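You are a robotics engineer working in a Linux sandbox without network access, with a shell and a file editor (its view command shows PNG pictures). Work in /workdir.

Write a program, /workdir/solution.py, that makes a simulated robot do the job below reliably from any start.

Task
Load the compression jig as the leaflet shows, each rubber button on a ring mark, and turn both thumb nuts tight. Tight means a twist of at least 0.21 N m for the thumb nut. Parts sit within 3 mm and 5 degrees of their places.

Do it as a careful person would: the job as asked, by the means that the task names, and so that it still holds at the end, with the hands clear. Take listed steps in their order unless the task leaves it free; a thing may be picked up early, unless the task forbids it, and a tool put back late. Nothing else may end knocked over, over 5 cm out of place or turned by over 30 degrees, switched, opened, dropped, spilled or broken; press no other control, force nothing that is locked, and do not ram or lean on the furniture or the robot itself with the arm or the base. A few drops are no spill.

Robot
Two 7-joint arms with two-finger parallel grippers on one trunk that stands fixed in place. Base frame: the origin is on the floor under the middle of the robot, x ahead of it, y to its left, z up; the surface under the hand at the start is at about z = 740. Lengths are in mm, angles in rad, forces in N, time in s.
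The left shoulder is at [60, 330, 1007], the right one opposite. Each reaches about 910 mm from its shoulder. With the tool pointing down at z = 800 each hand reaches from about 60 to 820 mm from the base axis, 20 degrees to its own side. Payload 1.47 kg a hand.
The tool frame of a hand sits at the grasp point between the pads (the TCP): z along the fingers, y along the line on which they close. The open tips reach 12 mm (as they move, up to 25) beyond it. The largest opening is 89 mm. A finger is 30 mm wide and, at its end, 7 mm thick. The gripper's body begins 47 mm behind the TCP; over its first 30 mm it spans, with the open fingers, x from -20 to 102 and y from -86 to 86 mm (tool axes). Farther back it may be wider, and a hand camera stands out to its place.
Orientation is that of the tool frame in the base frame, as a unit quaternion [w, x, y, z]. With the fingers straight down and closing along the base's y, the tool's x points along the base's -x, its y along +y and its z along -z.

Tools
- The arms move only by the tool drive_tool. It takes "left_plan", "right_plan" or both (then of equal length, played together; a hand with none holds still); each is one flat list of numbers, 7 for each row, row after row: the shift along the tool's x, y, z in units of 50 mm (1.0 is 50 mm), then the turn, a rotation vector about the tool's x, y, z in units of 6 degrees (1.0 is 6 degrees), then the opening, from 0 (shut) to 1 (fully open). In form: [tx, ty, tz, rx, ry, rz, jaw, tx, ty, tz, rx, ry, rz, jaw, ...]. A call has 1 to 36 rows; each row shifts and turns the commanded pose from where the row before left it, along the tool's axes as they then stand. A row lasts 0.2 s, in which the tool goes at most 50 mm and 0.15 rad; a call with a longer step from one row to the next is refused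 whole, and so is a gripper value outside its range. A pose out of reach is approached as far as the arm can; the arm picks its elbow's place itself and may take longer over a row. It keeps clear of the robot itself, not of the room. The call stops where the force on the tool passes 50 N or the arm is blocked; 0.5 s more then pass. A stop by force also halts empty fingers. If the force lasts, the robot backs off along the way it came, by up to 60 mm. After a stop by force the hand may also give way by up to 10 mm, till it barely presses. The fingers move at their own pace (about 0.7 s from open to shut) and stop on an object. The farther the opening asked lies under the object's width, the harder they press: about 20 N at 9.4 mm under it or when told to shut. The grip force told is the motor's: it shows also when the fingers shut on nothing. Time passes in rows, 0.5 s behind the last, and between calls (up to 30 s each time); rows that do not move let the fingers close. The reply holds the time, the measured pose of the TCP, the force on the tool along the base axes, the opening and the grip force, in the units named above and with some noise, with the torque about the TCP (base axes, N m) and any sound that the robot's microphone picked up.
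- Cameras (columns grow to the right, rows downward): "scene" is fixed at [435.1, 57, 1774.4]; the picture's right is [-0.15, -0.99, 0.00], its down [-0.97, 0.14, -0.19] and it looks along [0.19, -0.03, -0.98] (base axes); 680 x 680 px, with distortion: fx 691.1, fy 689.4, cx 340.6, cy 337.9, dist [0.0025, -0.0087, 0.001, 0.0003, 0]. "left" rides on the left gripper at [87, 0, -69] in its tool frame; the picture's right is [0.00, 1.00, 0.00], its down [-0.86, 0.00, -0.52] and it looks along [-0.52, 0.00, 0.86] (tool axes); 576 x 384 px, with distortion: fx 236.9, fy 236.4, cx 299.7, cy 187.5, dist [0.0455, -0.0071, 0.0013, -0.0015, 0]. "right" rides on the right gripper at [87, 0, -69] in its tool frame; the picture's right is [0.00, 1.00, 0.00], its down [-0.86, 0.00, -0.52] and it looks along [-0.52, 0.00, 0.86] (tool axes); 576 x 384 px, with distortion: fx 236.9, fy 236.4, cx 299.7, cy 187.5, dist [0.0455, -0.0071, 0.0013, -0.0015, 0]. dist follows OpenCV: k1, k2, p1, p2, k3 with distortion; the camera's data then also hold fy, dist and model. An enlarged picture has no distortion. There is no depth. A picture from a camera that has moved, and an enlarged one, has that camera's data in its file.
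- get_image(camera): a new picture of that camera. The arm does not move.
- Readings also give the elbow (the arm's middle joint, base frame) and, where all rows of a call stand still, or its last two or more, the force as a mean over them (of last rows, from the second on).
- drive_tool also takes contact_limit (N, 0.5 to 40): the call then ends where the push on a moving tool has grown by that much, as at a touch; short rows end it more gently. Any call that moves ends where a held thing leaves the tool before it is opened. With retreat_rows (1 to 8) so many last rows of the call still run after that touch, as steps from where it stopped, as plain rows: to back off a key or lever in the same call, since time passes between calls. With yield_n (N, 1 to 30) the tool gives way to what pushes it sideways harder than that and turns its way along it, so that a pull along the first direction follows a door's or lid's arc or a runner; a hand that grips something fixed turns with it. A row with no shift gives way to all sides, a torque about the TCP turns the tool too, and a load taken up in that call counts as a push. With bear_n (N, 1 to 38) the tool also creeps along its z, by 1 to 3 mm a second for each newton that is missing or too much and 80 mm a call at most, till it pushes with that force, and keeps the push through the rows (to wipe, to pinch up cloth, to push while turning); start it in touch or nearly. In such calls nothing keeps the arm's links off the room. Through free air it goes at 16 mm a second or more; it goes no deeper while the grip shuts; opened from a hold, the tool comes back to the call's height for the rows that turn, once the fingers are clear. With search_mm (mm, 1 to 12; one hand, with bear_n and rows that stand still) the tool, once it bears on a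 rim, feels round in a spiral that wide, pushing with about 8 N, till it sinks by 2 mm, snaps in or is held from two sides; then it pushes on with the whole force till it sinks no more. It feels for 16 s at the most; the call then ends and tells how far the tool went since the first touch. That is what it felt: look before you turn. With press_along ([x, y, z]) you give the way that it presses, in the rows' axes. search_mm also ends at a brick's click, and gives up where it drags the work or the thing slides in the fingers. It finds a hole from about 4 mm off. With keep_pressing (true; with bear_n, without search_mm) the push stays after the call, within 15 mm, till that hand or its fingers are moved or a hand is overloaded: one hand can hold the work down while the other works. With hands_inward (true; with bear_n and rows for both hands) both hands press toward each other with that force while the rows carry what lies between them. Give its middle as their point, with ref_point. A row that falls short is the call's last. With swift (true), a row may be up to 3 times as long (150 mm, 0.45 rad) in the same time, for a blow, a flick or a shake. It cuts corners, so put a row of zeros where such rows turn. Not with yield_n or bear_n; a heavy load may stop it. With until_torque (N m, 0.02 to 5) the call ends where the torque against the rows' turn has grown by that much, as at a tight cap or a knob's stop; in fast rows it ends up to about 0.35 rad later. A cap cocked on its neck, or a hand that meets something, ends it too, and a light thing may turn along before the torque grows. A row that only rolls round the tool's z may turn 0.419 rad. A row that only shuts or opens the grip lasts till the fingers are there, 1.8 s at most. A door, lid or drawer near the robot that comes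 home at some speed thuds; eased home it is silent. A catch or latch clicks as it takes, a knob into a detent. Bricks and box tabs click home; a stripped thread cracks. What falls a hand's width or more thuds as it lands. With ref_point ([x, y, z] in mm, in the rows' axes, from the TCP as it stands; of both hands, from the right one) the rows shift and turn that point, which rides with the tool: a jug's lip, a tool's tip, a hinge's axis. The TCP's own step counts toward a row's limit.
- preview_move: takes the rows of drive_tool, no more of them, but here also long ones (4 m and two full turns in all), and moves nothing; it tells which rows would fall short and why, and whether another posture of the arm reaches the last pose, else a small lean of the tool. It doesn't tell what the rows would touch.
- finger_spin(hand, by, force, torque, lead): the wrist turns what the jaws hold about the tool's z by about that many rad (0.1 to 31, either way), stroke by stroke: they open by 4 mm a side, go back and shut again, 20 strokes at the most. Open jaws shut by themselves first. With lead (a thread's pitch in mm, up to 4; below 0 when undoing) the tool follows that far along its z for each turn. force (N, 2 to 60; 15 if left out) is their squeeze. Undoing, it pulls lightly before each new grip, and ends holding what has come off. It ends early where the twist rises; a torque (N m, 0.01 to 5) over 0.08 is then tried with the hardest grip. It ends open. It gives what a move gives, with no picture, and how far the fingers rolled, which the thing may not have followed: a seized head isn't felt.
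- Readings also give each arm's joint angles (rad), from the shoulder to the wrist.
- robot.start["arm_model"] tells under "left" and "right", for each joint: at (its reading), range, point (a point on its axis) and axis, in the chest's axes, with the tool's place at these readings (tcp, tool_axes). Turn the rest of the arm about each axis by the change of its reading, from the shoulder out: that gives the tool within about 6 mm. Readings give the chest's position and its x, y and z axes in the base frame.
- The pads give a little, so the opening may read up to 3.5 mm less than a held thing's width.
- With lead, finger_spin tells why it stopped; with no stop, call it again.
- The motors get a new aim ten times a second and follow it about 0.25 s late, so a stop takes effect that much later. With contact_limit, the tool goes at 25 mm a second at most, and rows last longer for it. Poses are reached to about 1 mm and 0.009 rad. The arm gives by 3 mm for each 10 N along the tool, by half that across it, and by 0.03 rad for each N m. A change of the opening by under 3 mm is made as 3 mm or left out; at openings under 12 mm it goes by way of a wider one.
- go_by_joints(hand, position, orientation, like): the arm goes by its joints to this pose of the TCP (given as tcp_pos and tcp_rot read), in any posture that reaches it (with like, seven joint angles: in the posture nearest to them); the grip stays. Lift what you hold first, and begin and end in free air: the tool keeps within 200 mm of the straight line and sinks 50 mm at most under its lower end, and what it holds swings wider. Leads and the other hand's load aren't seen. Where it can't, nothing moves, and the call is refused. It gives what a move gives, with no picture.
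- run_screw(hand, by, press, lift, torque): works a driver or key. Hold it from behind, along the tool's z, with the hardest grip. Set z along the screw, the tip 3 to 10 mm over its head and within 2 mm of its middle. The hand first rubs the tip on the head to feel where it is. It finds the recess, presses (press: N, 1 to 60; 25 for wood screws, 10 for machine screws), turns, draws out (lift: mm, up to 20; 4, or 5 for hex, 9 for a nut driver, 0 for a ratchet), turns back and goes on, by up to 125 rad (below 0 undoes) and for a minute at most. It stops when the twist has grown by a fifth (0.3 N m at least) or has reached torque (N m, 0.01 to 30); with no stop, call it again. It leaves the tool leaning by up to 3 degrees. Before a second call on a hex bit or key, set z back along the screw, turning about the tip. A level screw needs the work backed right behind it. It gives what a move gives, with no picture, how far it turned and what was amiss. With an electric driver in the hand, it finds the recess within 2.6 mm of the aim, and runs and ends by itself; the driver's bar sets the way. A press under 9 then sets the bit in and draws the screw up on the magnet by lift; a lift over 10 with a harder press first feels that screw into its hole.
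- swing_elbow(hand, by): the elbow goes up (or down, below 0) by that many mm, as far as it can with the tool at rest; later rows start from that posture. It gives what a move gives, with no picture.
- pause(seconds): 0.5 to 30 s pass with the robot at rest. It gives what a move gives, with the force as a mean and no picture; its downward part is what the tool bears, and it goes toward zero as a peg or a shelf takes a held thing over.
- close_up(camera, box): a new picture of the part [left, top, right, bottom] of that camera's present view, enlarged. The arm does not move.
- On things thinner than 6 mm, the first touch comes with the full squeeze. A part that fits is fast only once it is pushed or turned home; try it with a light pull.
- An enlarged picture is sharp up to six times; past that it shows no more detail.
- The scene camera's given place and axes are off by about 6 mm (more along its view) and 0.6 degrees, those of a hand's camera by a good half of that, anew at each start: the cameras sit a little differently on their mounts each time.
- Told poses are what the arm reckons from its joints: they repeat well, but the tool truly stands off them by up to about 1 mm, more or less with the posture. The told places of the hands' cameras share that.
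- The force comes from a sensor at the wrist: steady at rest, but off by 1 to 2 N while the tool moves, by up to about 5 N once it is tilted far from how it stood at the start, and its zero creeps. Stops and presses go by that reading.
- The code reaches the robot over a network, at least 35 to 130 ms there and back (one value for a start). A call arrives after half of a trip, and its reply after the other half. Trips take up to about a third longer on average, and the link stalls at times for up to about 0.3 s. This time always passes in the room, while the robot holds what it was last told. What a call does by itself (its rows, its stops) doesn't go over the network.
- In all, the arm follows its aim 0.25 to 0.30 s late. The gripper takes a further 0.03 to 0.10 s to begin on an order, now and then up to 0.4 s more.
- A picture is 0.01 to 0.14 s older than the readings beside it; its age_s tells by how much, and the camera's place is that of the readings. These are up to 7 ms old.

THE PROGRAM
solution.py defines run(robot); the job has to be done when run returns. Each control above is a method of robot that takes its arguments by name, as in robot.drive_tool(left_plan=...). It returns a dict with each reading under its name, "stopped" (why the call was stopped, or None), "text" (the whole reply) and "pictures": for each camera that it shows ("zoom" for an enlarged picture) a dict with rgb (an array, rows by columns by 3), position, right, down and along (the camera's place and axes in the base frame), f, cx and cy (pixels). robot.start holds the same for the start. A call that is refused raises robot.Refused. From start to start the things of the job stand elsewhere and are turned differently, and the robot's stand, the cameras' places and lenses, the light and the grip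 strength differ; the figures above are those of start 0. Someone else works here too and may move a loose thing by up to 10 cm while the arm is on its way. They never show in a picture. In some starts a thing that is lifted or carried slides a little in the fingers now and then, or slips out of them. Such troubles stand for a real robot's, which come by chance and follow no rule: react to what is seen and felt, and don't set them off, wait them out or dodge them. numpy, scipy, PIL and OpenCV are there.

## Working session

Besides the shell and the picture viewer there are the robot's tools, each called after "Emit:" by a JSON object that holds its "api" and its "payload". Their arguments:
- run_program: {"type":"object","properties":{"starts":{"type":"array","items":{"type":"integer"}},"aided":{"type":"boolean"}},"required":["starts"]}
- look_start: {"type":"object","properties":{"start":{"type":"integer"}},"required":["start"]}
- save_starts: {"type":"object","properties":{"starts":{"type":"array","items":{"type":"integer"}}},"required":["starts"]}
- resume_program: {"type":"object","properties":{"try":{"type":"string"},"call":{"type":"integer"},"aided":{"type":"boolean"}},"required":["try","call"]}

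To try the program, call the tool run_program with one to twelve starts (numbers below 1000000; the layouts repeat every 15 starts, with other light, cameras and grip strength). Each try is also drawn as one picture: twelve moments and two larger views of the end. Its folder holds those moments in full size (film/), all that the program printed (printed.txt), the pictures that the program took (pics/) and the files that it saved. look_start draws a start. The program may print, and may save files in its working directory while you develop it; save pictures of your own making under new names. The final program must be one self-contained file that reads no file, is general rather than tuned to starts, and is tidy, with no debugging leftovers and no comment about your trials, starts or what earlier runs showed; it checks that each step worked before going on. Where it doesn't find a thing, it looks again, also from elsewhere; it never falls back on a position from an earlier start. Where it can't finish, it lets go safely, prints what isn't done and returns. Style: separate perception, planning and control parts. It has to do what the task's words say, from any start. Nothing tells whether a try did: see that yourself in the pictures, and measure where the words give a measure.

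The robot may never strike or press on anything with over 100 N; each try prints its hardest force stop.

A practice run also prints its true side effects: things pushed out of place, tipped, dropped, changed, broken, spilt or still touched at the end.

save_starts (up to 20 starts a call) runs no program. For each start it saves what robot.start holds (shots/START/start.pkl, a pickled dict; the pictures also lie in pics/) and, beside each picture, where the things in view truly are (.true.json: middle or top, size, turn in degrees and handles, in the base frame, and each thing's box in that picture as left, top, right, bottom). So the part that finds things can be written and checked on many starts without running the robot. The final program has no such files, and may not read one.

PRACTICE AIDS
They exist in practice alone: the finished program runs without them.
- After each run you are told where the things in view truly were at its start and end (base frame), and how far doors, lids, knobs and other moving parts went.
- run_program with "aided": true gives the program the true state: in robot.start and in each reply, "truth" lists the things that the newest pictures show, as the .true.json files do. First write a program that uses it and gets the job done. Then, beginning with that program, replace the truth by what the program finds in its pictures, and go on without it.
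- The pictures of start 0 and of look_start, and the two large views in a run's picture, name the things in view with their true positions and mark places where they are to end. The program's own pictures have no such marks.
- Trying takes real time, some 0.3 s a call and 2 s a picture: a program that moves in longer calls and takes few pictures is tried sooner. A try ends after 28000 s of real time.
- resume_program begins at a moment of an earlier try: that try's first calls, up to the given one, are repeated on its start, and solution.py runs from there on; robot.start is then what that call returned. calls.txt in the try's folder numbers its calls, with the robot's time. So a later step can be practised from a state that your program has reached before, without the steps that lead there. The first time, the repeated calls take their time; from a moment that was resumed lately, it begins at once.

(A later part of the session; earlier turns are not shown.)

```bash
cd /workdir; cat src/d_plan.py src/e_ctrl.py
```

```text
# ---------------------------------------------------------------------------
# Planning
# ---------------------------------------------------------------------------

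SHOULDERS = {"left": np.array([60.0, 330.0, 1007.0]), "right": np.array([60.0, -330.0, 1007.0])}
ARM_SPAN = 649.0                        # shoulder to wrist, stretched
WRIST_BACK, WRIST_ASIDE = 247.0, 76.0   # the wrist's place, seen from the TCP
WIDE_OPEN = 89.0
FINGER_WIDTH = 30.0
CAMERA_AT = np.array([87.0, 0.0, -69.0])
CAMERA_SLANT = 31.2                     # of its view against the fingers
WRIST_TURN = 120.0                      # either way from straight outward
CROSS_REACH = 520.0                     # sideways from the shoulder
LEANS = tuple(np.arange(0.0, 33.0, 4.0))
PLATE_DRAWS = (0.0, 6.0, 12.0, 18.0)
JAW_PLAY = 5.0                          # between an open finger and the part
LEAST_MARGIN, NUT_MARGIN = 5.0, 8.0     # of the arm's reach
LEAST_ROOM, FAIR_ROOM, AMPLE_ROOM = 1.5, 4.0, 8.0


@dataclass(frozen=True, eq=False)
class Stance:
    """A tool pose with the jaws level: the camera's side faces the heading, and the fingers lean that way."""
    p: np.ndarray
    heading: float
    lean: float

    @property
    def pose(self):
        ahead, lean = unit(self.heading), np.radians(self.lean)
        x = ahead * np.cos(lean) + UP * np.sin(lean)
        z = ahead * np.sin(lean) - UP * np.cos(lean)
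        return Pose(self.p, np.column_stack([x, unit(self.heading - 90), z]))

    def shifted(self, shift):
        return replace(self, p=self.p + shift)

    def toward(self, other, share):
        return Stance(*(a + share * (b - a) for a, b in
                        ((self.p, other.p), (self.heading, other.heading), (self.lean, other.lean))))


def outward(side, point):
    """The bearing of a point from a shoulder."""
    return bearing(point - SHOULDERS[side])


def reach_margin(side, stance):
    """How far the arm is from being stretched."""
    axis = stance.pose.R[:, 2]
    line = stance.p - WRIST_BACK * axis - SHOULDERS[side]
    along = line @ axis
    return ARM_SPAN - float(np.hypot(np.linalg.norm(line - along * axis) - WRIST_ASIDE, along))


def within_reach(side, stance, margin=5.0):
    """The stance, drawn toward the shoulder as far as the arm needs."""
    while reach_margin(side, stance) < margin and apart(stance.p, SHOULDERS[side]) > 300:
        stance = stance.shifted(-2.0 * unit(outward(side, stance.p)))
    return stance


def hand_boxes(opening):
    """The hand as boxes (low corner, high corner) in the tool's frame."""
    tip, gap = tip_length(opening), opening / 2
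    finger = [((-15, gap, tip - 44), (15, gap + 7, tip)),
              ((-10, gap, tip - 44), (10, gap + 14, tip - 7)),
              ((-15, gap, -36), (15, gap + 30, tip - 40)),
              ((-15, gap, -80), (15, gap + 52, -30))]
    mirrored = [((x0, -y1, z0), (x1, -y0, z1)) for (x0, y0, z0), (x1, y1, z1) in finger]
    body = [((-22, -50, -80), (22, 50, -47)), ((-38, -52, -200), (38, 52, -80)),
            ((-58, -18, -124), (-30, 18, -80)), ((30, -16, -130), (112, 16, -65))]
    return np.array(finger + mirrored + body, float)


def finger_solids(tool, opening, margin):
    """Corners of the fingers and their links, as they stand before the hand's camera."""
    tip, gap = tip_length(opening), opening / 2 - margin
    wide = 15.0 + margin
    outlines = [[(gap, tip + margin), (gap + 7 + 2 * margin, tip + margin), (gap, tip - 44), (gap + 9, tip - 44)],
                [(gap + 5, tip - 7), (gap + 15 + 2 * margin, tip - 7), (gap, -45), (gap + 19 + 2 * margin, tip - 42)],
                [(gap, tip - 42), (gap + 19 + 2 * margin, tip - 40), (gap + 56, -45), (gap - 2, -45)]]
    return [tool.to_world([(x, sign * y, z) for x in (-half, half) for y, z in outline])
            for outline, half in zip(outlines, (wide, wide - 4, wide)) for sign in (-1, 1)]


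def held_boxes(held):
    """A held thing as boxes in the tool's frame."""
    half = width_of(held.kind) / 2
    cuts = np.linspace(-0.5, 0.5, 5) * PLATE_SIZE[0] if held.kind == "plate" else (-half, half)
    pieces = [held.pose.to_world([(x, y, z) for x in ends for y in (-half, half) for z in (0, -height_of(held.kind))])
              for ends in zip(cuts, cuts[1:])]
    return np.array([(corners.min(0), corners.max(0)) for corners in pieces])


def column(point, radius, low, high):
    """Points on an upright cylinder."""
    levels = np.linspace(high, low, int((high - low) / 6) + 2)
    return np.concatenate([arc(at_height(point, z), radius, count=int(radius) + 5) for z in levels])


def slab(pose, size):
    """Points on the top and the sides of a box whose top's middle has this pose."""
    x, y = (np.linspace(-side / 2, side / 2, int(side / 7) + 2) for side in size[:2])
    top = np.array([(a, b, 0.0) for a in x for b in y])
    rim = top[(abs(top[:, 0]) == x[-1]) | (abs(top[:, 1]) == y[-1])]
    return pose.to_world(np.concatenate([top] + [rim - UP * z for z in np.arange(7.0, size[2], 7.0)]))


def outside_slab(pose, size, points):
    """Level distance of points from a box's outline; zero inside."""
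    return np.linalg.norm(np.maximum(abs(pose.to_local(points)[..., :2]) - np.array(size[:2]) / 2, 0), axis=-1)


def outside_thing(thing, points):
    if thing.kind == "plate":
        return outside_slab(thing.pose, PLATE_SIZE, points)
    return np.linalg.norm((points - thing.p)[..., :2], axis=-1) - SHAPES[thing.kind].radius


def thing_points(thing):
    if thing.kind == "plate":
        return slab(thing.pose, (*PLATE_SIZE[:2], min(thing.p[2] - TABLE, 22.0)))
    return column(thing.p, SHAPES[thing.kind].radius, thing.floor + 4, thing.p[2])


def clearance(stance, boxes, points):
    """The least distance from the points to boxes in the tool's frame; below zero inside them."""
    local = stance.pose.to_local(points).astype(np.float32)
    low, high = boxes.astype(np.float32).transpose(1, 0, 2)
    local = local[((local > low.min(0) - 20) & (local < high.max(0) + 20)).all(1), None]
    if not len(local):
        return 20.0
    beyond = np.maximum(low - local, local - high)
    squares = (np.maximum(beyond, 0) ** 2).sum(-1).min()
    return float(min(np.sqrt(squares), 20.0) if squares > 0 else beyond.max(-1).min())


def near(points, place, radius):
    return points[np.hypot(*(points[:, :2] - place[:2]).T) < radius]


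@dataclass(frozen=True)
class Slot:
    """A part's place in the jig; level counts the plates under it."""
    kind: str
    level: int
    along: float = 0.0

    @property
    def side(self):
        return "left" if self.along > 0 else "right"


def spacer_slots(level):
    return [Slot("spacer", level, stud) for stud in STUDS]


def button_slots(level):
    return [Slot(LAYERS[level], level, mark) for mark in MARKS]


NUT_SLOTS = {"left": Slot("nut", len(LAYERS), STUDS[1]), "right": Slot("nut", len(LAYERS), STUDS[0])}


class Bench:
    """What is known of the bench: the jig, what is in it, and what lies about."""

    def __init__(self):
        self.jig = None                 # the base's top; its x axis runs from the right stud to the left
        self.filled = set()
        self.gaps = {}                  # between a nut and the top plate, by its slot
        self.loose = []
        self.survey = None
        self.foreign = np.zeros((0, 3))
        self.mishaps = []               # (place, heading) of grips that failed
        self.doubted = []               # things that a closer look did not bear out

    @property
    def level(self):
        return sum(slot.kind == "plate" for slot in self.filled)

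    def deck(self, level):
        return self.jig.shifted(UP * level * LAYER_HEIGHT)

    def seat(self, slot):
        """A part as it sits in its slot."""
        height = LAYER_HEIGHT if slot.kind == "plate" else height_of(slot.kind) + self.gaps.get(slot, 0.0)
        return Thing(slot.kind, Pose(self.deck(slot.level).along(slot.along, height), self.jig.R))

    def stud_end(self, along):
        return self.jig.along(along, STUD_LENGTH)

    def on_jig(self, thing):
        return outside_slab(self.jig, BASE_SIZE, thing.p) < 5

    def wanting(self, kind):
        """How many parts of a kind are not in the jig yet."""
        return KIT[kind] - sum(slot.kind == kind for slot in self.filled)

    def points(self, without=None):
        """Points on all that a hand has to keep clear of."""
        parts = [self.foreign] + [thing_points(thing) for thing in self.loose if thing is not without]
        if self.jig is not None:
            parts.append(slab(self.jig, BASE_SIZE))
            parts += [column(end, STUD_RADIUS, self.jig.p[2], end[2]) for end in map(self.stud_end, STUDS)]
            parts += [thing_points(self.seat(slot)) for slot in self.filled]
        return np.concatenate(parts)

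    def adopt(self, survey):
        """Take the loose parts from a survey; what else stands on the bench is taken to be tall."""
        self.survey = survey
        things = [thing for thing in self.loose if self.on_jig(thing) and thing.floor > TABLE + 5]
        things += [thing for thing in survey.things
                   if not self.on_jig(thing) and not thing.among(self.doubted, 6.0)]
        self.loose = [thing for kind in KIT
                      for thing in [thing for thing in things if thing.kind == kind][:self.wanting(kind)]]
        if len(self.foreign):
            return
        ground = survey.grid.points(TABLE)
        unknown = np.maximum.accumulate(survey.bare, axis=0) & ~survey.bare
        unknown &= outside_slab(self.jig, BASE_SIZE, ground) > 22
        for thing in self.loose:
            unknown &= outside_thing(thing, ground) > (40 if thing.kind == "plate" else 14)
        depth = ndimage.distance_transform_edt(ndimage.binary_opening(unknown, iterations=8)) * survey.grid.step
        ground[..., 2] += np.minimum(1.7 * depth + 10, 140)
        self.foreign = ground[::7, ::7][depth[::7, ::7] > 4]


def grasp_stance(thing, heading, lean, draw=0.0):
    """Where the tool holds a part, with its finger tips just clear of what the part stands on.

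    With draw, the tool stands so much nearer to the robot, and the closing jaws draw the part there.
    """
    axes = Stance(np.zeros(3), heading, lean).pose.R
    if thing.kind == "plate" and thing.floor > TABLE + RACK_HEIGHT - 4:
        aside, depth = 0.0, PLATE_SIZE[2] + 1.0
    else:
        aside = min(7.0, 0.35 * lean)
        spare = 4.0 if thing.kind == "nut" else 1.6
        room = thing.p[2] - TABLE if thing.kind == "plate" else height_of(thing.kind)
        depth = room - spare - (FINGER_WIDTH / 2 - aside) * np.sin(np.radians(lean))
    tip = thing.p - UP * depth + aside * axes[:, 0] - draw * np.sign(axes[0, 1]) * axes[:, 1]
    return Stance(tip - tip_length(width_of(thing.kind)) * axes[:, 2], heading, lean)


def gripped(thing, stance):
    """A thing in the tool's frame, once the jaws have centred and squared it."""
    normal = thing.pose.R[:, 2]
    pitch = np.arctan2(normal @ unit(stance.heading), normal[2])
    held = stance.pose.inverse() @ Pose.level(thing.p, stance.heading)
    return Thing(thing.kind, Pose(held.p * [1, 0, 1], held.R @ turn([0.0, pitch, 0.0])))


def carrying(held, top, heading):
    """The stance in which a held thing is level, with its top's middle at top."""
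    normal = held.pose.R[:, 2]
    stance = Stance(np.zeros(3), heading, float(np.degrees(np.arctan2(normal[0], -normal[2]))))
    return stance.shifted(top - (stance.pose @ held.pose).p)


def camera_stance(side, target, heading, lean, distance, slant=CAMERA_SLANT - 8.0):
    """A stance from which the hand's camera sees the target, clear of the fingers."""
    axes = Stance(np.zeros(3), heading, lean).pose.R
    sight = np.array([-np.sin(np.radians(slant)), 0.0, np.cos(np.radians(slant))])
    return within_reach(side, Stance(target - axes @ (CAMERA_AT + distance * sight), heading, lean), 10.0)


def parking(side, eye, area):
    """A place of rest beside the robot where the arm hides as little of the area as can be from the eye."""
    sights = area.points(TABLE)[::20, ::20].reshape(-1, 3) - eye
    sights /= np.linalg.norm(sights, axis=1)[:, None]
    sign = np.sign(SHOULDERS[side][1])

    def hidden(place):
        hand = np.linspace(place + UP * 40, place + UP * 265, 8) - eye
        return (np.linalg.norm(np.cross(sights[:, None], hand), axis=-1).min(1) < 70).sum() // 20

    place = min((np.array([x, sign * y, 930.0]) for x, y in ((330, 430), (280, 520), (220, 560))), key=hidden)
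    return Stance(place, outward(side, place) - sign * 80, 0.0)


def route(side, start, goal, boxes, points):
    """Stances from start to goal, as low as the things under way allow."""
    count = int(max(apart(start.p, goal.p) / 14, abs(goal.heading - start.heading) / 4,
                    abs(goal.lean - start.lean) / 4)) + 2
    way = [start.toward(goal, share) for share in np.linspace(0, 1, count)]

    def raised(stance, z):
        return within_reach(side, replace(stance, p=at_height(stance.p, z)))

    heights = np.full(count, max(min(start.p[2], goal.p[2]), TABLE + 55))
    for k, stance in enumerate(way):
        while heights[k] < TABLE + 260 and clearance(raised(stance, heights[k]), boxes, points) < 14:
            heights[k] += 8
    heights = ndimage.maximum_filter1d(heights, 5, mode="nearest")
    heights[0], heights[-1] = max(heights[0], start.p[2]), max(heights[-1], goal.p[2])
    heights = (heights - 14.0 * abs(np.arange(count)[:, None] - np.arange(count))).max(1)
    heights = np.minimum(np.maximum.accumulate(heights), np.maximum.accumulate(heights[::-1])[::-1])
    return [raised(stance, z) for stance, z in zip(way, heights)] + [goal]


@dataclass(frozen=True)
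class Grip:
    heading: float
    draw: float
    room: float                         # between the hand and other things
    merit: float


@dataclass(frozen=True, eq=False)
class Move:
    """One hand takes a thing and puts it at a goal; the lean stays, so the thing stays level."""
    side: str
    lean: float
    thing: Thing
    goal: Thing
    take: Grip
    put: Grip

    @property
    def room(self):
        return min(self.take.room, self.put.room)

    @property
    def merit(self):
        return 2 * min(self.take.merit, self.put.merit) + self.take.merit + self.put.merit - 0.004 * self.lean ** 2


def open_for(kind, draw=0.0):
    return min(width_of(kind) + 2 * (JAW_PLAY + draw), WIDE_OPEN)


def best_grip(side, lean, draw, thing, points, rise, mishaps):
    """The best heading for a hand that comes down on a thing from rise above it; None if it can't reach."""
    boxes = hand_boxes(open_for(thing.kind, draw))
    ahead = outward(side, thing.p)
    if abs(thing.p[1] - SHOULDERS[side][1]) > CROSS_REACH:
        return None
    best = None
    for heading in thing.pose.yaw + np.arange(-360, 361, 180 if thing.kind == "plate" else 10):
        if abs(heading - ahead) > WRIST_TURN:
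            continue
        stance = grasp_stance(thing, heading, lean, draw)
        sweep = [stance.shifted(UP * z) for z in np.linspace(0, rise, int(rise / 28) + 2)]
        margin = min(reach_margin(side, sweep[0]), reach_margin(side, sweep[-1]))
        if margin < LEAST_MARGIN:
            continue
        failed = sum(apart(place, thing.p) < 12 and abs(heading - tried) < 25 for place, tried in mishaps)
        merit = 0.06 * min(margin, 22) - 0.008 * abs(heading - ahead) - 3.0 * failed - 0.08 * draw
        if best is None or merit + AMPLE_ROOM > best.merit:
            room = min(clearance(stance, boxes, points) for stance in sweep)
            if best is None or merit + min(room, AMPLE_ROOM) > best.merit:
                best = Grip(float(heading), draw, room, merit + min(room, AMPLE_ROOM))
    return best


def plan_move(bench, thing, goals, sides=tuple(SHOULDERS), leans=LEANS):
    """The best way to bring a thing to one of the goals, or None."""
    points = bench.points(without=thing)

    def gripper_of(target):
        around = near(points[points[:, 2] > target.floor + 1], target.p, 170)
        over_jig = outside_slab(bench.jig, BASE_SIZE, target.p) == 0
        rise = bench.stud_end(0)[2] + 6 - target.floor if over_jig else 26.0
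        return lambda side, lean, draw=0.0: best_grip(side, lean, draw, target, around, rise, bench.mishaps)

    taker, putters = gripper_of(thing), [gripper_of(goal) for goal in goals]
    moves = []
    for side in sides:
        for lean in leans:
            takes = (taker(side, lean, draw) for draw in (PLATE_DRAWS if thing.kind == "plate" else (0.0,)))
            take = next(filter(None, takes), None)
            puts = [putter(side, lean) for putter in putters] if take else []
            moves += [Move(side, lean, thing, goal, take, put) for goal, put in zip(goals, puts) if put]
    return max(moves, key=lambda move: move.merit, default=None)


def plan_filling(bench, slot):
    """A move that brings a part straight to a slot, or None."""
    seat = bench.seat(slot)
    parts = [thing for thing in bench.loose if thing.kind == slot.kind]
    if slot.kind in LAYERS:             # the slots that are hardest to reach come first, so they get the choice
        parts.sort(key=lambda thing: (thing.floor < TABLE + 5, -apart(thing.p, SHOULDERS["right"])))
    else:
        parts.sort(key=lambda thing: apart(thing.p, seat.p))
    moves = []
    for thing in parts:
        if slot.kind == "nut":
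            move = plan_move(bench, thing, [seat], [slot.side], [0.0])
        else:
            move = plan_move(bench, thing, [seat])
        if move and move.room > FAIR_ROOM:
            return move
        moves += [move] if move and move.room > LEAST_ROOM else []
    return max(moves, key=lambda move: move.room, default=None)


def free_spots(bench, thing, side, lane=()):
    """Open places near a thing where it can stand, out of the jig's lane and in a hand's upright reach."""
    survey = bench.survey
    ground = survey.grid.points(TABLE)
    covered = np.min([outside_thing(other, ground) for other in bench.loose if other.kind != "plate"], axis=0) < 10
    open_ground = ndimage.distance_transform_edt(np.pad(survey.bare | covered, 1))[1:-1, 1:-1] * survey.grid.step
    spots, room = ground[::8, ::8].reshape(-1, 3), open_ground[::8, ::8].ravel() - 4
    for other in bench.loose:
        room = np.minimum(room, outside_thing(other, spots)) if other is not thing else room
    for pose in (bench.jig, *lane):
        room = np.minimum(room, outside_slab(pose, BASE_SIZE, spots) - 8)
    span = np.linalg.norm((spots - SHOULDERS[side])[:, :2], axis=1)
    way = np.linalg.norm((spots - thing.p)[:, :2], axis=1)
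    merit = np.where((room > 26) & (span < 690) & (span > 430) & (way > 25), np.minimum(room, 44) - 0.06 * way, -np.inf)
    chosen = []
    for k in np.argsort(-merit)[:150]:
        if np.isfinite(merit[k]) and len(chosen) < 2 and all(apart(spots[k], other.p) > 50 for other in chosen):
            chosen.append(Thing(thing.kind, Pose(spots[k] + UP * height_of(thing.kind))))
    return chosen


def plan_aside(bench, things, lane=(), side=None):
    """A move that sets one of the things down on open ground, or None."""
    moves = []
    for thing in things:
        user = side or ("left" if thing.kind == "nut" or thing.p[1] > 0 else "right")
        move = plan_move(bench, thing, free_spots(bench, thing, user, lane))
        if move and move.room > FAIR_ROOM:
            return move
        moves += [move] if move and move.room > LEAST_ROOM else []
    return max(moves, key=lambda move: move.room, default=None)


def plan_easing(bench, slot):
    """A move that sets a part for the slot in a handier place, or else takes its neighbour away; or None."""
    parts = [thing for thing in bench.loose if thing.kind == slot.kind]
    others = [thing for thing in bench.loose if thing.kind not in (slot.kind, "plate")]

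    def distance(thing):
        return min(outside_thing(part, thing.p) for part in parts)

    neighbours = sorted((thing for thing in others if distance(thing) < 45), key=distance)
    side = "right" if slot.kind in LAYERS else slot.side
    return slot.kind != "plate" and plan_aside(bench, parts, side=side) or plan_aside(bench, neighbours)


def nut_margin(jig):
    """How well each hand reaches upright over its stud with a nut."""
    rise = STUD_LENGTH + height_of("nut") + 16
    return min(reach_margin(side, Stance(jig.along(slot.along, rise), 0.0, 0.0)) for side, slot in NUT_SLOTS.items())


def plan_drag(bench):
    """The shortest shift of the jig that brings both studs into upright reach."""
    plates = [thing_points(thing) for thing in bench.loose if thing.kind == "plate"]
    plates = np.concatenate(plates + [bench.foreign])
    for distance in np.arange(0.0, 200.0):
        shifts = [distance * unit(way) for way in range(150, 211, 3)]
        shifts = [shift for shift in shifts if nut_margin(bench.jig.shifted(shift)) >= NUT_MARGIN]
        if shifts:
            return max(shifts, key=lambda shift: nut_margin(bench.jig.shifted(shift))
                       + min(outside_slab(bench.jig.shifted(shift), BASE_SIZE, plates).min(initial=12), 12))
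    return np.zeros(3)


def lane_of(jig, shift):
    return [jig.shifted(share * shift) for share in np.linspace(0, 1, 5)]


def in_lane(bench, lane):
    return [thing for thing in bench.loose if thing.kind != "plate"
            and min(outside_slab(pose, BASE_SIZE, thing.p) for pose in lane[1:]) < SHAPES[thing.kind].radius + 9]


def stud_stance(bench, side):
    """Where a hand holds its stud, low down, to draw the jig along."""
    heading = outward(side, bench.jig.p) + (-10.0 if side == "left" else 10.0)
    axes = Stance(np.zeros(3), heading, 22.0).pose.R
    tip = bench.jig.along(NUT_SLOTS[side].along, max(38.0, bench.level * LAYER_HEIGHT + 17)) + 4 * axes[:, 0]
    return Stance(tip - tip_length(2 * STUD_RADIUS) * axes[:, 2], heading, 22.0)


# ---------------------------------------------------------------------------
# Control
# ---------------------------------------------------------------------------


class Setback(Exception):
    """A step did not work out; the job looks again and retries."""


class Link:
    """The robot, with its newest readings."""

    def __init__(self, robot):
        self.robot = robot
        self.readings = robot.start
        self.lenses = robot.start["pictures"]

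    def call(self, name, **arguments):
        try:
            reply = getattr(self.robot, name)(**arguments)
        except self.robot.Refused as refusal:
            raise Setback(f"{name} was refused: {refusal}") from refusal
        if "left_tcp_pos" in reply:
            self.readings = reply
        return reply

    def drive(self, plans, **options):
        """Play rows for one hand or both; tells whether they ran to their end."""
        length = max(map(len, plans.values()))
        for first in range(0, length, 36):
            chunks = {}
            for side, rows in plans.items():
                padded = rows + [[0.0] * 6 + rows[-1][6:]] * (length - len(rows))
                chunks[side + "_plan"] = [float(value) for row in padded[first:first + 36] for value in row]
            if self.call("drive_tool", **chunks, **options)["stopped"]:
                return False
        return True

    def picture(self, camera):
        return self.call("get_image", camera=camera)["pictures"][camera]

    def close_up(self, camera, whole, points):
        """An enlarged picture of the points, given a view of the camera's whole picture."""
        pixels = whole.project(points)
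        size = np.array(whole.rgb.shape[1::-1], float)
        half = size * np.clip((np.ptp(pixels, axis=0) / size).max(), 1 / 6, 1.0) / 2
        middle = np.clip((pixels.min(0) + pixels.max(0)) / 2, half, size - half)
        box = np.clip([*(middle - half), *(middle + half)], 0, [*size, *size])
        return self.call("close_up", camera=camera, box=[float(value) for value in box])["pictures"]["zoom"]


class Hand:
    """One arm with its gripper and its camera."""

    def __init__(self, link, side):
        self.link, self.side = link, side
        self.opening = WIDE_OPEN
        self.held = None                # the thing in the jaws, in the tool's frame
        self.mount = np.zeros(6)
        self.white = None               # the bench's colour in this camera
        self.calibrated = False
        self.lens = self.pose.inverse() @ View(link.lenses[side]).told

    def reading(self, name):
        return self.link.readings[f"{self.side}_{name}"]

    @property
    def pose(self):
        w, x, y, z = self.reading("tcp_rot")
        return Pose(np.array(self.reading("tcp_pos"), float), Rotation.from_quat([x, y, z, w]).as_matrix())

    @property
    def stance(self):
        """The present stance, its heading counted the way the wrist is wound."""
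        pose = self.pose
        wound = np.degrees(self.reading("joint angles")[6]) * (1 if self.side == "left" else -1)
        rough = outward(self.side, pose.p) + wound
        heading = rough + wrap(bearing(pose.R[:, 1]) + 90 - rough)
        return Stance(pose.p, heading, float(np.degrees(np.arcsin(pose.R[2, 0]))))

    @property
    def width(self):
        return self.reading("gripper_width")

    @property
    def force(self):
        return np.array(self.reading("force"), float)

    @property
    def load(self):
        """The held thing in the room."""
        return Thing(self.held.kind, self.pose @ self.held.pose)

    @property
    def boxes(self):
        if self.held:
            return np.concatenate([hand_boxes(self.width), held_boxes(self.held)])
        return np.concatenate([hand_boxes(self.width), hand_boxes(self.opening)])

    def grips(self, width):
        return self.opening == 0 and -4.0 < self.width - width < 2.5

    def check_hold(self):
        if self.held and not self.grips(width_of(self.held.kind)):
            raise Setback(f"the {self.held.kind} part has left the {self.side} hand")

    def still_rows(self, count):
        return [[0.0] * 6 + [self.opening / WIDE_OPEN]] * count

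    def rows(self, stances, step):
        """Rows that lead from the present pose through the stances, at most step mm each."""
        way = [self.stance] + list(stances)
        lengths = [max(np.linalg.norm(b.p - a.p) / step, np.hypot(b.heading - a.heading, b.lean - a.lean) / 7.5, 1e-6)
                   for a, b in zip(way, way[1:])]
        marks = np.concatenate([[0], np.cumsum(lengths)])
        rows, last = [], self.pose
        for mark in np.linspace(0, marks[-1], int(np.ceil(marks[-1])) + 1)[1:]:
            leg = min(np.searchsorted(marks, mark) - 1, len(lengths) - 1)
            pose = way[leg].toward(way[leg + 1], (mark - marks[leg]) / lengths[leg]).pose
            change = last.inverse() @ pose
            rows.append([*(change.p / 50), *(np.degrees(turn_vector(change.R)) / 6), self.opening / WIDE_OPEN])
            last = pose
        return rows

    def shift_rows(self, shift, step):
        count = int(np.ceil(np.linalg.norm(shift) / step)) or 1
        return [[*(self.pose.R.T @ shift / count / 50), 0, 0, 0, self.opening / WIDE_OPEN]] * count

    def follow(self, stances, step=36.0):
        """Go through the stances in free air, and come to rest."""
        finished = self.link.drive({self.side: self.rows(stances, step) + self.still_rows(2)})
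        self.check_hold()
        if not finished or np.linalg.norm(self.pose.p - stances[-1].p) > 8:
            raise Setback(f"the {self.side} hand did not get to its place")

    def rise(self, height, step=16.0):
        self.follow([within_reach(self.side, self.stance.shifted(UP * height), 2.0)], step)

    def feel_to(self, place, step, limit):
        """Go to a place until something pushes back; tells how far above it the tool ends."""
        self.link.drive({self.side: self.shift_rows(place - self.pose.p, step)}, contact_limit=limit)
        self.check_hold()
        return self.pose.p[2] - place[2]

    def raise_elbow(self):
        """Keep to one posture, since the arm's own error changes with the elbow's place."""
        self.link.call("swing_elbow", hand=self.side, by=200.0)
        self.check_hold()

    def seek_stud(self):
        """Bear down with the held part and feel round; tells whether it sank over a stud."""
        plan = {self.side + "_plan": self.still_rows(1)[0] * 2}
        down = [float(value) for value in -self.pose.R[2]]
        reply = self.link.call("drive_tool", **plan, bear_n=5.0, search_mm=4.0, press_along=down)
        self.check_hold()
        return "sank" in (reply["stopped"] or "")

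    def lower_to(self, floor, step, limit):
        """Lower the held part's underside to a height; tells how far above it the part ends."""
        return self.feel_to(self.pose.p + UP * (floor - self.load.floor), step, limit)

    def set_opening(self, opening):
        self.opening = opening
        self.link.drive({self.side: self.still_rows(1)})

    def let_go(self):
        kind, self.held = self.held.kind, None
        self.set_opening(open_for(kind))

    def view(self, points=None):
        """A view from the hand's camera, placed by the tool's reading; enlarged round the points, if given."""
        told = self.pose @ self.lens
        if points is None:
            picture = self.link.picture(self.side)
        else:
            picture = self.link.close_up(self.side, View(self.link.lenses[self.side], self.mount).stand_at(told), points)
        view = View(picture, self.mount)
        return view.stand_at(Pose(told.p, view.told.R))

    def look(self, points=None):
        """The same with the fingers blanked."""
        view = self.view(points)
        view.hide(finger_solids(self.pose, self.width, 1.2 if self.calibrated else 5.0))
        return view
```

```bash
cd /workdir; cat src/f_job.py
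```

```text
# ---------------------------------------------------------------------------
# The job
# ---------------------------------------------------------------------------

WORK_AREA = Grid((700.0, -45.0), (235.0, 430.0))
LOOKOUTS = [np.array([x, y, TABLE]) for x in (570.0, 780.0) for y in (-40.0, -310.0, 230.0)]
HOVER = 58.0                            # above a grip, for the last look at a part
SEATED = 2.4                            # the most that a button may be off its mark
PITCH = 1.5
TWIST = 0.3                             # N m, with a margin over what counts as tight
LONGEST_SPIN = 17.0                     # rad in one call
PATIENCE = 10                           # setbacks in a row without progress


class Job:
    def __init__(self, robot):
        self.link = Link(robot)
        self.hands = {side: Hand(self.link, side) for side in SHOULDERS}
        eye = View(self.link.lenses["scene"]).camera.p
        self.parking = {side: parking(side, eye, WORK_AREA) for side in SHOULDERS}
        self.bench = Bench()
        self.scene_mount = np.zeros(6)
        self.ready = False              # the jig is found and the cameras are squared
        self.origin = None              # where the part in the hand was taken from
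        self.setbacks = 0

    @property
    def variation(self):
        """A number between -1 and 1 that changes with each setback, so that no look is just repeated."""
        return float(np.sin(2.4 * self.setbacks))

    # Getting about

    def move_to(self, hand, goal):
        way = route(hand.side, hand.stance, goal, hand.boxes, self.bench.points())
        hand.follow(way, 26.0 if hand.held else 36.0)

    def travel(self, hand, goal):
        """Go to a place of work, with the other hand out of the way."""
        for other in self.hands.values():
            if other is not hand:
                self.park(other)
        self.move_to(hand, goal)
        hand.raise_elbow()

    def park(self, hand):
        if np.linalg.norm(hand.pose.p - self.parking[hand.side].p) > 15:
            self.move_to(hand, self.parking[hand.side])

    def park_both(self):
        for hand in self.hands.values():
            self.park(hand)

    # Looking

    def scene_view(self):
        self.park_both()
        whole = View(self.link.lenses["scene"], self.scene_mount)
        length, width = WORK_AREA.half
        middle = at_height(WORK_AREA.middle, TABLE)
        halves = [middle + [(x, y, 0) for x in (-length, length) for y in ends] for ends in ((-width, 15), (-15, width))]
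        return Mosaic([self.link.close_up("scene", whole, corners) for corners in halves], self.scene_mount)

    def survey(self):
        self.bench.adopt(survey_bench(self.scene_view(), WORK_AREA))

    def search(self, kind):
        """Look for a thing that the scene camera does not show, with the hands' cameras."""
        for place in LOOKOUTS:
            hand = self.hands["left" if place[1] > 0 else "right"]
            hand.opening = WIDE_OPEN
            heading = outward(hand.side, place) + 25 * self.variation
            self.travel(hand, camera_stance(hand.side, place, heading, 22, 280, 12))
            for thing in survey_bench(hand.look(), Grid(place, 190)).things:
                if thing.kind == kind and (kind == "base" or not self.bench.on_jig(thing)):
                    return thing
        raise Setback(f"no {kind} part is in sight")

    def find_jig(self):
        """Find the empty base, and use its ring marks to square all three cameras with the arms."""
        view = self.scene_view()
        survey = survey_bench(view, WORK_AREA)
        bases = [thing for thing in survey.things if thing.kind == "base" and not thing.among(self.bench.doubted, 10)]
        self.bench.jig = (bases[0] if bases else self.search("base")).pose
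        self.bench.adopt(survey)
        for hand in self.hands.values():
            if not hand.calibrated:
                self.calibrate(hand)
        if bases:
            self.scene_mount[:3] += view.told.R.T @ at_height(self.bench.jig.p - bases[0].p, 0.0)
        self.bench.foreign = np.zeros((0, 3))
        self.survey()
        self.ready = True

    def calibrate(self, hand):
        sightings = []
        inward = 1 if hand.side == "right" else -1
        jig = self.bench.jig
        for swing, lean in ((-60, 10), (20, 25), (85, 5)):
            heading = outward(hand.side, jig.p) + inward * swing + 15 * self.variation
            self.travel(hand, camera_stance(hand.side, jig.p, heading, lean, 215))
            view = hand.view()
            pose, share = locate_marks(view, jig, 20 if sightings else 40, (-3, 0, 3), (5, 5, 8, 0, 0, 3))
            if share < 0.6:
                self.bench.doubted += [] if sightings else [Thing("base", jig)]
                raise Setback("the jig's ring marks do not show")
            sightings.append((view, hand.pose, pose))
            jig = Pose(at_height(pose.p, jig.p[2]), pose.R)
        mount, jig, miss = calibrate_mount(sightings, hand.width)
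        if miss > 1.5:
            raise Setback("the views of the jig do not agree")
        hand.mount, hand.calibrated = mount, True
        hand.white = np.median([bench_colour(view, jig.p) for view, _, _ in sightings], axis=0)
        self.bench.jig = Pose(at_height(jig.p, TABLE + BASE_SIZE[2]), jig.R)

    def sight_jig(self, hand):
        """Stand over the jig and measure its place; returns the view."""
        bench = self.bench
        hand.opening = WIDE_OPEN
        self.travel(hand, camera_stance(hand.side, bench.jig.p, bench.jig.yaw - 90 + 10 * self.variation, 20, 220))
        view = hand.look(slab(bench.jig, (270, 110, 0)))
        jig, score = locate_jig(view, bench.jig, bench.level)
        if score < 0.35:
            jig, score = locate_jig(self.scene_view(), bench.jig, bench.level, 120, 30)
            bench.jig = jig if score > 0.35 else bench.jig
            raise Setback("the jig is no longer where it was")
        bench.jig = jig
        return view

    def inspect(self, hand):
        """Look down on the jig: where it stands, and what lies on its top layer."""
        bench = self.bench
        view = self.sight_jig(hand)
        level = bench.level
        if level == len(LAYERS):
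            slots = set(NUT_SLOTS.values())
            on_studs = {slot for slot in slots if nut_shows(view, bench.deck(level).along(slot.along), hand.white)}
            bench.gaps = {slot: bench.gaps.get(slot, 6.0) for slot in on_studs}
        elif bench.filled >= set(button_slots(level)) and locate_marks(view, bench.deck(level + 1), 3)[1] > 0.8:
            bench.filled.add(Slot("plate", level))
            return
        else:
            slots = set(spacer_slots(level) + button_slots(level))
            on_studs = {slot for slot in spacer_slots(level) if spacer_score(view, bench.seat(slot).p) > 0.3}
        bench.filled = bench.filled - slots | on_studs
        deck = bench.deck(level)
        size = PLATE_SIZE if level else BASE_SIZE
        bench.loose = [thing for thing in bench.loose if not bench.on_jig(thing)]
        for thing in find_round_parts(view, Grid(deck.p, 105, 0.7), deck.p[2], hand.white, 0.9):
            if outside_slab(deck, size, thing.p) > 0 or min(apart(thing.p, deck.along(stud)) for stud in STUDS) < 15:
                continue
            thing.pose = locate_round_part(view, thing.kind, thing.pose, 2, (2, 2, 0, 0, 0, 0))[0]
            seated = {slot for slot in slots if thing.among([bench.seat(slot)], SEATED)}
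            bench.filled |= seated
            bench.loose += [] if seated else [thing]

    def sight_loose(self, hand, thing):
        """Where a loose part is exactly, and which other parts show round it."""
        view = hand.look()
        if thing.kind == "plate":
            pose, share = locate_plate(view, thing.pose)
            if share > 0.45:
                return Thing("plate", pose), []
        else:
            for found in find_kind(view, Grid(thing.p, 42, 0.6), thing.kind, thing.floor, hand.white, 0.75):
                pose, score = locate_round_part(view, thing.kind, found.pose, 3, (2, 2, 0, 0, 0, 0))
                if apart(pose.p, thing.p) < 15 and score > 0.55:
                    others = find_round_parts(view, Grid(thing.p, 75), thing.floor, hand.white)
                    return Thing(thing.kind, pose), [other for other in others if apart(other.p, pose.p) > 20]
        self.bench.doubted.append(thing)
        raise Setback(f"the {thing.kind} part is no longer where it was")

    def sight_load(self, hand, view):
        """Measure how the held part lies in the jaws."""
        load = hand.load
        if load.kind == "plate":
            pose, score = locate_marks(view, load.pose, 10, (0,), (3, 3, 3, 0.5, 3, 1), PLATE_CIRCLES)
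        else:
            pose, score = locate_held_part(view, load, unit(hand.stance.heading))
        if score < 0.15:
            raise Setback(f"the {load.kind} part does not lie square in the hand")
        hand.held = Thing(load.kind, hand.pose.inverse() @ pose)

    def sight_stud(self, view, along):
        """Correct the jig's place by the end of one stud."""
        expected = self.bench.stud_end(along)
        end, score = locate_stud(view, expected, 15, 6)
        if score < (0.25 if apart(end, expected) < 2.5 else 0.45):
            raise Setback("the stud does not show")
        self.bench.jig = self.bench.jig.shifted(end - expected)

    # Handling parts

    def take(self, move):
        hand, bench, grip = self.hands[move.side], self.bench, move.take
        kind = move.thing.kind
        hand.opening = open_for(kind, grip.draw)
        stance = grasp_stance(move.thing, grip.heading, move.lean, grip.draw)
        self.travel(hand, within_reach(hand.side, stance.shifted(UP * HOVER), 8.0))
        thing, others = self.sight_loose(hand, move.thing)
        bench.mishaps.append((thing.p, grip.heading))
        heading = grip.heading + (wrap(thing.pose.yaw - grip.heading, 180) if kind == "plate" else 0.0)
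        stance = grasp_stance(thing, heading, move.lean, grip.draw)
        if any(clearance(stance, hand.boxes, thing_points(other)) < 0.5 for other in others):
            raise Setback(f"something lies too close to the {kind} part")
        hand.follow([within_reach(hand.side, stance.shifted(UP * rise), 3.0) for rise in (45, height_of(kind) + 5)], 16)
        if hand.feel_to(stance.p, 2.5, 4.0) > 2.5:
            raise Setback(f"a finger met something beside the {kind} part")
        hand.set_opening(0.0)
        if not hand.grips(width_of(kind)):
            raise Setback(f"the jaws did not close on the {kind} part")
        bench.mishaps.pop()
        bench.loose.remove(move.thing)
        hand.held = gripped(thing, hand.stance)
        self.origin = Thing(kind, Pose.level(hand.load.p, heading))
        hand.rise(24.0)
        return hand

    def set_down(self, hand, goal, heading):
        """Stand the held part on what lies at a place, and let go."""
        self.travel(hand, carrying(hand.held, goal.p + UP * (SLIDE + 8), heading))
        hand.lower_to(goal.floor, 2.0, 3.0)
        hand.let_go()
        self.bench.loose.append(goal)
        hand.rise(26.0)

    def set_aside(self, move):
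        self.set_down(self.take(move), move.goal, move.put.heading)

    def present(self, hand, top, heading):
        """Hold the part higher than the studs and beside its place, so that the camera sees both."""
        top = at_height(top, self.bench.stud_end(0)[2] + height_of(hand.held.kind) + 14)
        self.travel(hand, within_reach(hand.side, carrying(hand.held, top, heading)))

    def withdraw(self, hand):
        """Rise straight up until the finger tips and what they hold are above the studs."""
        lowest = hand.load.floor - 2 if hand.held else hand.pose.p[2] - 24
        hand.rise(max(self.bench.stud_end(0)[2] + 10 - lowest, 16.0))

    def seat_button(self, hand, slot, heading):
        bench = self.bench
        self.present(hand, bench.seat(slot).p - (14 + hand.stance.lean) * unit(heading), heading)
        deck = bench.deck(slot.level)
        free = [other.along for other in button_slots(slot.level) if other not in bench.filled]
        marks = np.concatenate([column(deck.along(mark), MARK_RADIUS + 8, deck.p[2], deck.p[2]) for mark in free])
        view = hand.look(np.concatenate([marks, column(hand.load.p, 22, hand.load.floor, hand.load.p[2])]))
        self.sight_load(hand, view)
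        circles = tuple(circle for circle in MARK_CIRCLES if circle.along in free)
        seen, share = locate_marks(view, deck, 7, (0,), (3, 3, 0, 0, 0, 1), circles)
        if share < 0.35:
            raise Setback("the ring mark does not show")
        stance = carrying(hand.held, seen.along(slot.along, BUTTON.height), heading)
        above = within_reach(hand.side, replace(stance, p=at_height(stance.p, hand.pose.p[2])), 3.0)
        hand.follow([above, stance.shifted(UP * (SLIDE + 8))], 14)
        if hand.feel_to(stance.p, 2.0, 3.0) > SLIDE:
            raise Setback("the button met something on its way down")
        hand.let_go()

    def aim_at_stud(self, hand, slot, heading):
        """Measure the held part against a stud's end, and stand with it right above its place."""
        bench = self.bench
        if slot.kind == "plate":
            heading += wrap(bench.jig.yaw - heading, 180)
            along = max(STUDS, key=lambda stud: bench.stud_end(stud) @ unit(heading))
            self.present(hand, bench.seat(slot).p + (44 + 4 * self.variation) * bench.jig.R[:, 1], heading)
            self.sight_load(hand, hand.look())
            heading += wrap(hand.stance.heading - hand.load.pose.yaw, 180)
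            end = bench.stud_end(along)
            view = hand.look(column(end, 22, end[2] - 18, end[2]))
        else:
            along = slot.along
            self.present(hand, bench.seat(slot).p - (18 + 0.4 * hand.stance.lean) * unit(heading), heading)
            end, load = bench.stud_end(along), hand.load
            view = hand.look(np.concatenate([column(load.p, 20, load.floor - 4, load.p[2]),
                                             column(end, 13, end[2] - 18, end[2])]))
            self.sight_load(hand, view)
        self.sight_stud(view, along)
        stance = carrying(hand.held, at_height(bench.seat(slot).p, end[2] + height_of(slot.kind) + 6), heading)
        hand.follow([stance.shifted(UP * 4), stance], 6.0)

    def thread_on(self, hand, slot, heading):
        """Bring a spacer or a plate over the studs and lower it to its seat."""
        end, floor = self.bench.stud_end(0)[2], self.bench.seat(slot).floor
        for _ in range(2):
            self.aim_at_stud(hand, slot, heading)
            if hand.lower_to(end - 6, 1.5, 4.0) < 2.0 or hand.seek_stud():
                break
            self.withdraw(hand)
        else:
            raise Setback(f"the {slot.kind} does not go onto the stud")
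        for _ in range(5):
            if hand.lower_to(floor, 3.5, 7.0) < SLIDE:
                return hand.let_go()
            hand.seek_stud()
        self.withdraw(hand)
        raise Setback(f"the {slot.kind} does not go down to its seat")

    def start_nut(self, hand, slot, heading):
        """Set a nut over its stud's end and give it its first turns."""
        end = self.bench.stud_end(slot.along)[2]
        for _ in range(2):
            self.aim_at_stud(hand, slot, heading)
            if hand.lower_to(end - 8, 1.0, 3.0) > 1.0 and hand.seek_stud() and hand.load.floor > end - 9:
                break
            self.withdraw(hand)
        else:
            raise Setback("the nut does not go over its stud")
        self.bench.gaps[slot] = min(hand.load.floor, end - 3) - self.bench.deck(slot.level).p[2]
        hand.held = None
        self.spin(slot, LONGEST_SPIN)

    def fill(self, slot):
        """Bring a part to a slot, by way of a nearer place if no one grip serves at both ends."""
        bench = self.bench
        self.clear_deck()
        if not any(thing.kind == slot.kind for thing in bench.loose):
            bench.loose.append(self.search(slot.kind))
        for _ in range(4):
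            if move := plan_filling(bench, slot):
                break
            if not (move := plan_easing(bench, slot)):
                raise Setback(f"no {slot.kind} part can be gripped")
            self.set_aside(move)
        else:
            raise Setback(f"no {slot.kind} part can be brought to the jig")
        hand = self.take(move)
        ways = {"spacer": self.thread_on, "plate": self.thread_on, "nut": self.start_nut}
        ways.get(slot.kind, self.seat_button)(hand, slot, move.put.heading)
        bench.filled.add(slot)
        self.withdraw(hand)

    def spin(self, slot, angle):
        """Turn the nut between the jaws; tells how far it went and whether it is tight."""
        hand = self.hands[slot.side]
        reply = self.link.call("finger_spin", hand=hand.side, by=float(angle), lead=PITCH, torque=TWIST)
        hand.opening = hand.width
        rolled = float(reply["fingers rolled"])
        self.bench.gaps[slot] -= PITCH * rolled / (2 * np.pi)
        return rolled, "torque" in (reply["stopped"] or "")

    def sight_nut(self, slot):
        """Stand over a nut on its stud and measure its place and height."""
        hand, nut = self.hands[slot.side], self.bench.seat(slot)
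        hand.opening = open_for("nut") + 6
        stance = grasp_stance(nut, outward(hand.side, nut.p), 0.0)
        above = within_reach(hand.side, stance.shifted(UP * 26 - 6 * unit(stance.heading)))
        if apart(hand.pose.p, nut.p) < 12:
            hand.follow([above], 12.0)
        else:
            self.travel(hand, above)
        view = hand.look(column(nut.p, 25, nut.floor, nut.p[2] + 4))
        pose, score = locate_round_part(view, "nut", nut.pose, 9, (4, 4, 4, 0, 0, 0))
        if score < 0.4:
            raise Setback("the nut does not show on its stud")
        self.bench.gaps[slot] += pose.p[2] - nut.p[2]
        return Thing("nut", pose)

    def turn_nut(self, slot, nut, angle):
        hand = self.hands[slot.side]
        stance = grasp_stance(nut, outward(hand.side, nut.p), 0.0)
        hand.follow([stance.shifted(UP * 17), stance], 6.0)
        outcome = self.spin(slot, angle)
        hand.rise(22.0)
        return outcome

    # The steps

    def clear_deck(self):
        """Set aside what lies loose on the jig."""
        bench = self.bench
        while strays := [thing for thing in bench.loose if bench.on_jig(thing) and thing.floor > TABLE + 5]:
            if not (move := plan_aside(bench, strays)):
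                raise Setback(f"the {strays[0].kind} part that lies on the jig can't be gripped")
            self.set_aside(move)

    def fill_all(self, slots):
        for slot in slots:
            if slot not in self.bench.filled:
                self.fill(slot)

    def draw_near(self):
        """Clear a lane and draw the jig by its studs until the hands can stand upright over them."""
        bench = self.bench
        for _ in range(12):
            if nut_margin(bench.jig) > LEAST_MARGIN - 1:
                return
            self.survey()
            shift = plan_drag(bench)
            lane = lane_of(bench.jig, shift)
            if not in_lane(bench, lane):
                self.drag(shift)
                self.inspect(self.hands["left"])
            while in_lane(bench, lane):
                if not (move := plan_aside(bench, in_lane(bench, lane), lane)):
                    raise Setback("the way of the jig can't be cleared")
                self.set_aside(move)
        raise Setback("the jig does not come within reach")

    def drag(self, shift):
        hands = self.hands.values()
        for hand in hands:
            stance = stud_stance(self.bench, hand.side)
            hand.opening = 28.0
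            self.move_to(hand, stance.shifted(UP * 50))
            if hand.feel_to(stance.p, 5.0, 5.0) > 4:
                raise Setback("a finger met something beside a stud")
        self.set_openings(0.0)
        if not all(hand.grips(2 * STUD_RADIUS) for hand in hands):
            raise Setback("the jaws did not close on the studs")
        starts = {hand: hand.pose.p for hand in hands}
        for share in (0.3, 0.7, 1.0):
            plans = {hand.side: hand.shift_rows(starts[hand] + share * shift - hand.pose.p, 3.0) for hand in hands}
            self.link.drive(plans, contact_limit=20)
        moved = np.mean([hand.pose.p - starts[hand] for hand in hands], axis=0)
        self.bench.jig = self.bench.jig.shifted(at_height(moved, 0.0))
        self.set_openings(28.0)
        for hand in hands:
            self.withdraw(hand)

    def set_openings(self, opening):
        for hand in self.hands.values():
            hand.opening = opening
        self.link.drive({side: hand.still_rows(1) for side, hand in self.hands.items()})

    def load_layer(self, level):
        """Spacers, buttons and, once a look has borne these out, the plate."""
        bench = self.bench
        slots = spacer_slots(level) + button_slots(level)
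        for _ in range(3):
            self.fill_all(slots)
            self.inspect(self.hands["left"])
            if bench.filled >= set(slots):
                break
        else:
            raise Setback(f"the {LAYERS[level]} layer does not come right")
        self.fill_all([Slot("plate", level)])
        if locate_marks(self.sight_jig(self.hands["left"]), bench.deck(level + 1), 3)[1] < 0.5:
            bench.filled.remove(Slot("plate", level))
            raise Setback("the plate does not lie on its buttons")

    def fit_nut(self, slot):
        """Put a nut on its stud and run it down to the top plate."""
        self.fill_all([slot])
        for _ in range(5):
            nut = self.sight_nut(slot)
            gap = self.bench.gaps[slot]
            if gap < 1.0 or self.turn_nut(slot, nut, min(2 * np.pi * (gap - 0.3) / PITCH, LONGEST_SPIN))[1]:
                return
        raise Setback("the nut does not run down its stud")

    def tighten(self):
        """Turn the nuts by turns, so that the plates stay level, until neither gives any more."""
        other_is_tight = False
        for slot in list(NUT_SLOTS.values())[::-1] * 8:
            rolled, tight = self.turn_nut(slot, self.sight_nut(slot), 2 * np.pi)
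            if tight and other_is_tight and rolled < 0.2:
                return
            other_is_tight = tight
        raise Setback("the nuts do not get tight")

    def proceed(self):
        """Do whatever is still to be done."""
        bench = self.bench
        if not self.ready:
            self.find_jig()
        if bench.level == 0:
            self.fill_all(spacer_slots(0))
        self.draw_near()
        while bench.level < len(LAYERS):
            self.load_layer(bench.level)
        for slot in NUT_SLOTS.values():
            self.fit_nut(slot)
        self.tighten()
        self.park_both()

    # Keeping on

    def free_hands(self):
        for hand in self.hands.values():
            if hand.held and hand.grips(width_of(hand.held.kind)):
                self.set_down(hand, self.origin, self.origin.pose.yaw)
            elif hand.opening == 0:
                hand.held = None
                hand.set_opening(min(max(hand.width + 2 * JAW_PLAY, 20.0), WIDE_OPEN))
        self.park_both()

    def recover(self):
        """Free the hands and look at everything afresh."""
        self.free_hands()
        if self.ready:
            self.inspect(self.hands["right" if self.setbacks % 2 else "left"])
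            self.survey()

    def work(self):
        """Tells whether the job got done."""
        most_filled = stalled = 0
        while stalled < PATIENCE:
            try:
                if self.setbacks:
                    self.recover()
                self.proceed()
                return True
            except Setback as setback:
                print("Setback:", setback)
                self.setbacks += 1
                stalled = 1 if len(self.bench.filled) > most_filled else stalled + 1
                most_filled = max(most_filled, len(self.bench.filled))
        return False

    def give_up(self):
        """Leave things safely, and say what is not done."""
        for _ in range(3):
            with suppress(Setback):
                self.free_hands()
                break
        missing = [f"{self.bench.wanting(kind)} {kind}" for kind in KIT if self.bench.wanting(kind)]
        print("Not done: the nuts are not tight; parts not in the jig:", ", ".join(missing) or "none")


def run(robot):
    job = Job(robot)
    if not job.work():
        job.give_up()
```

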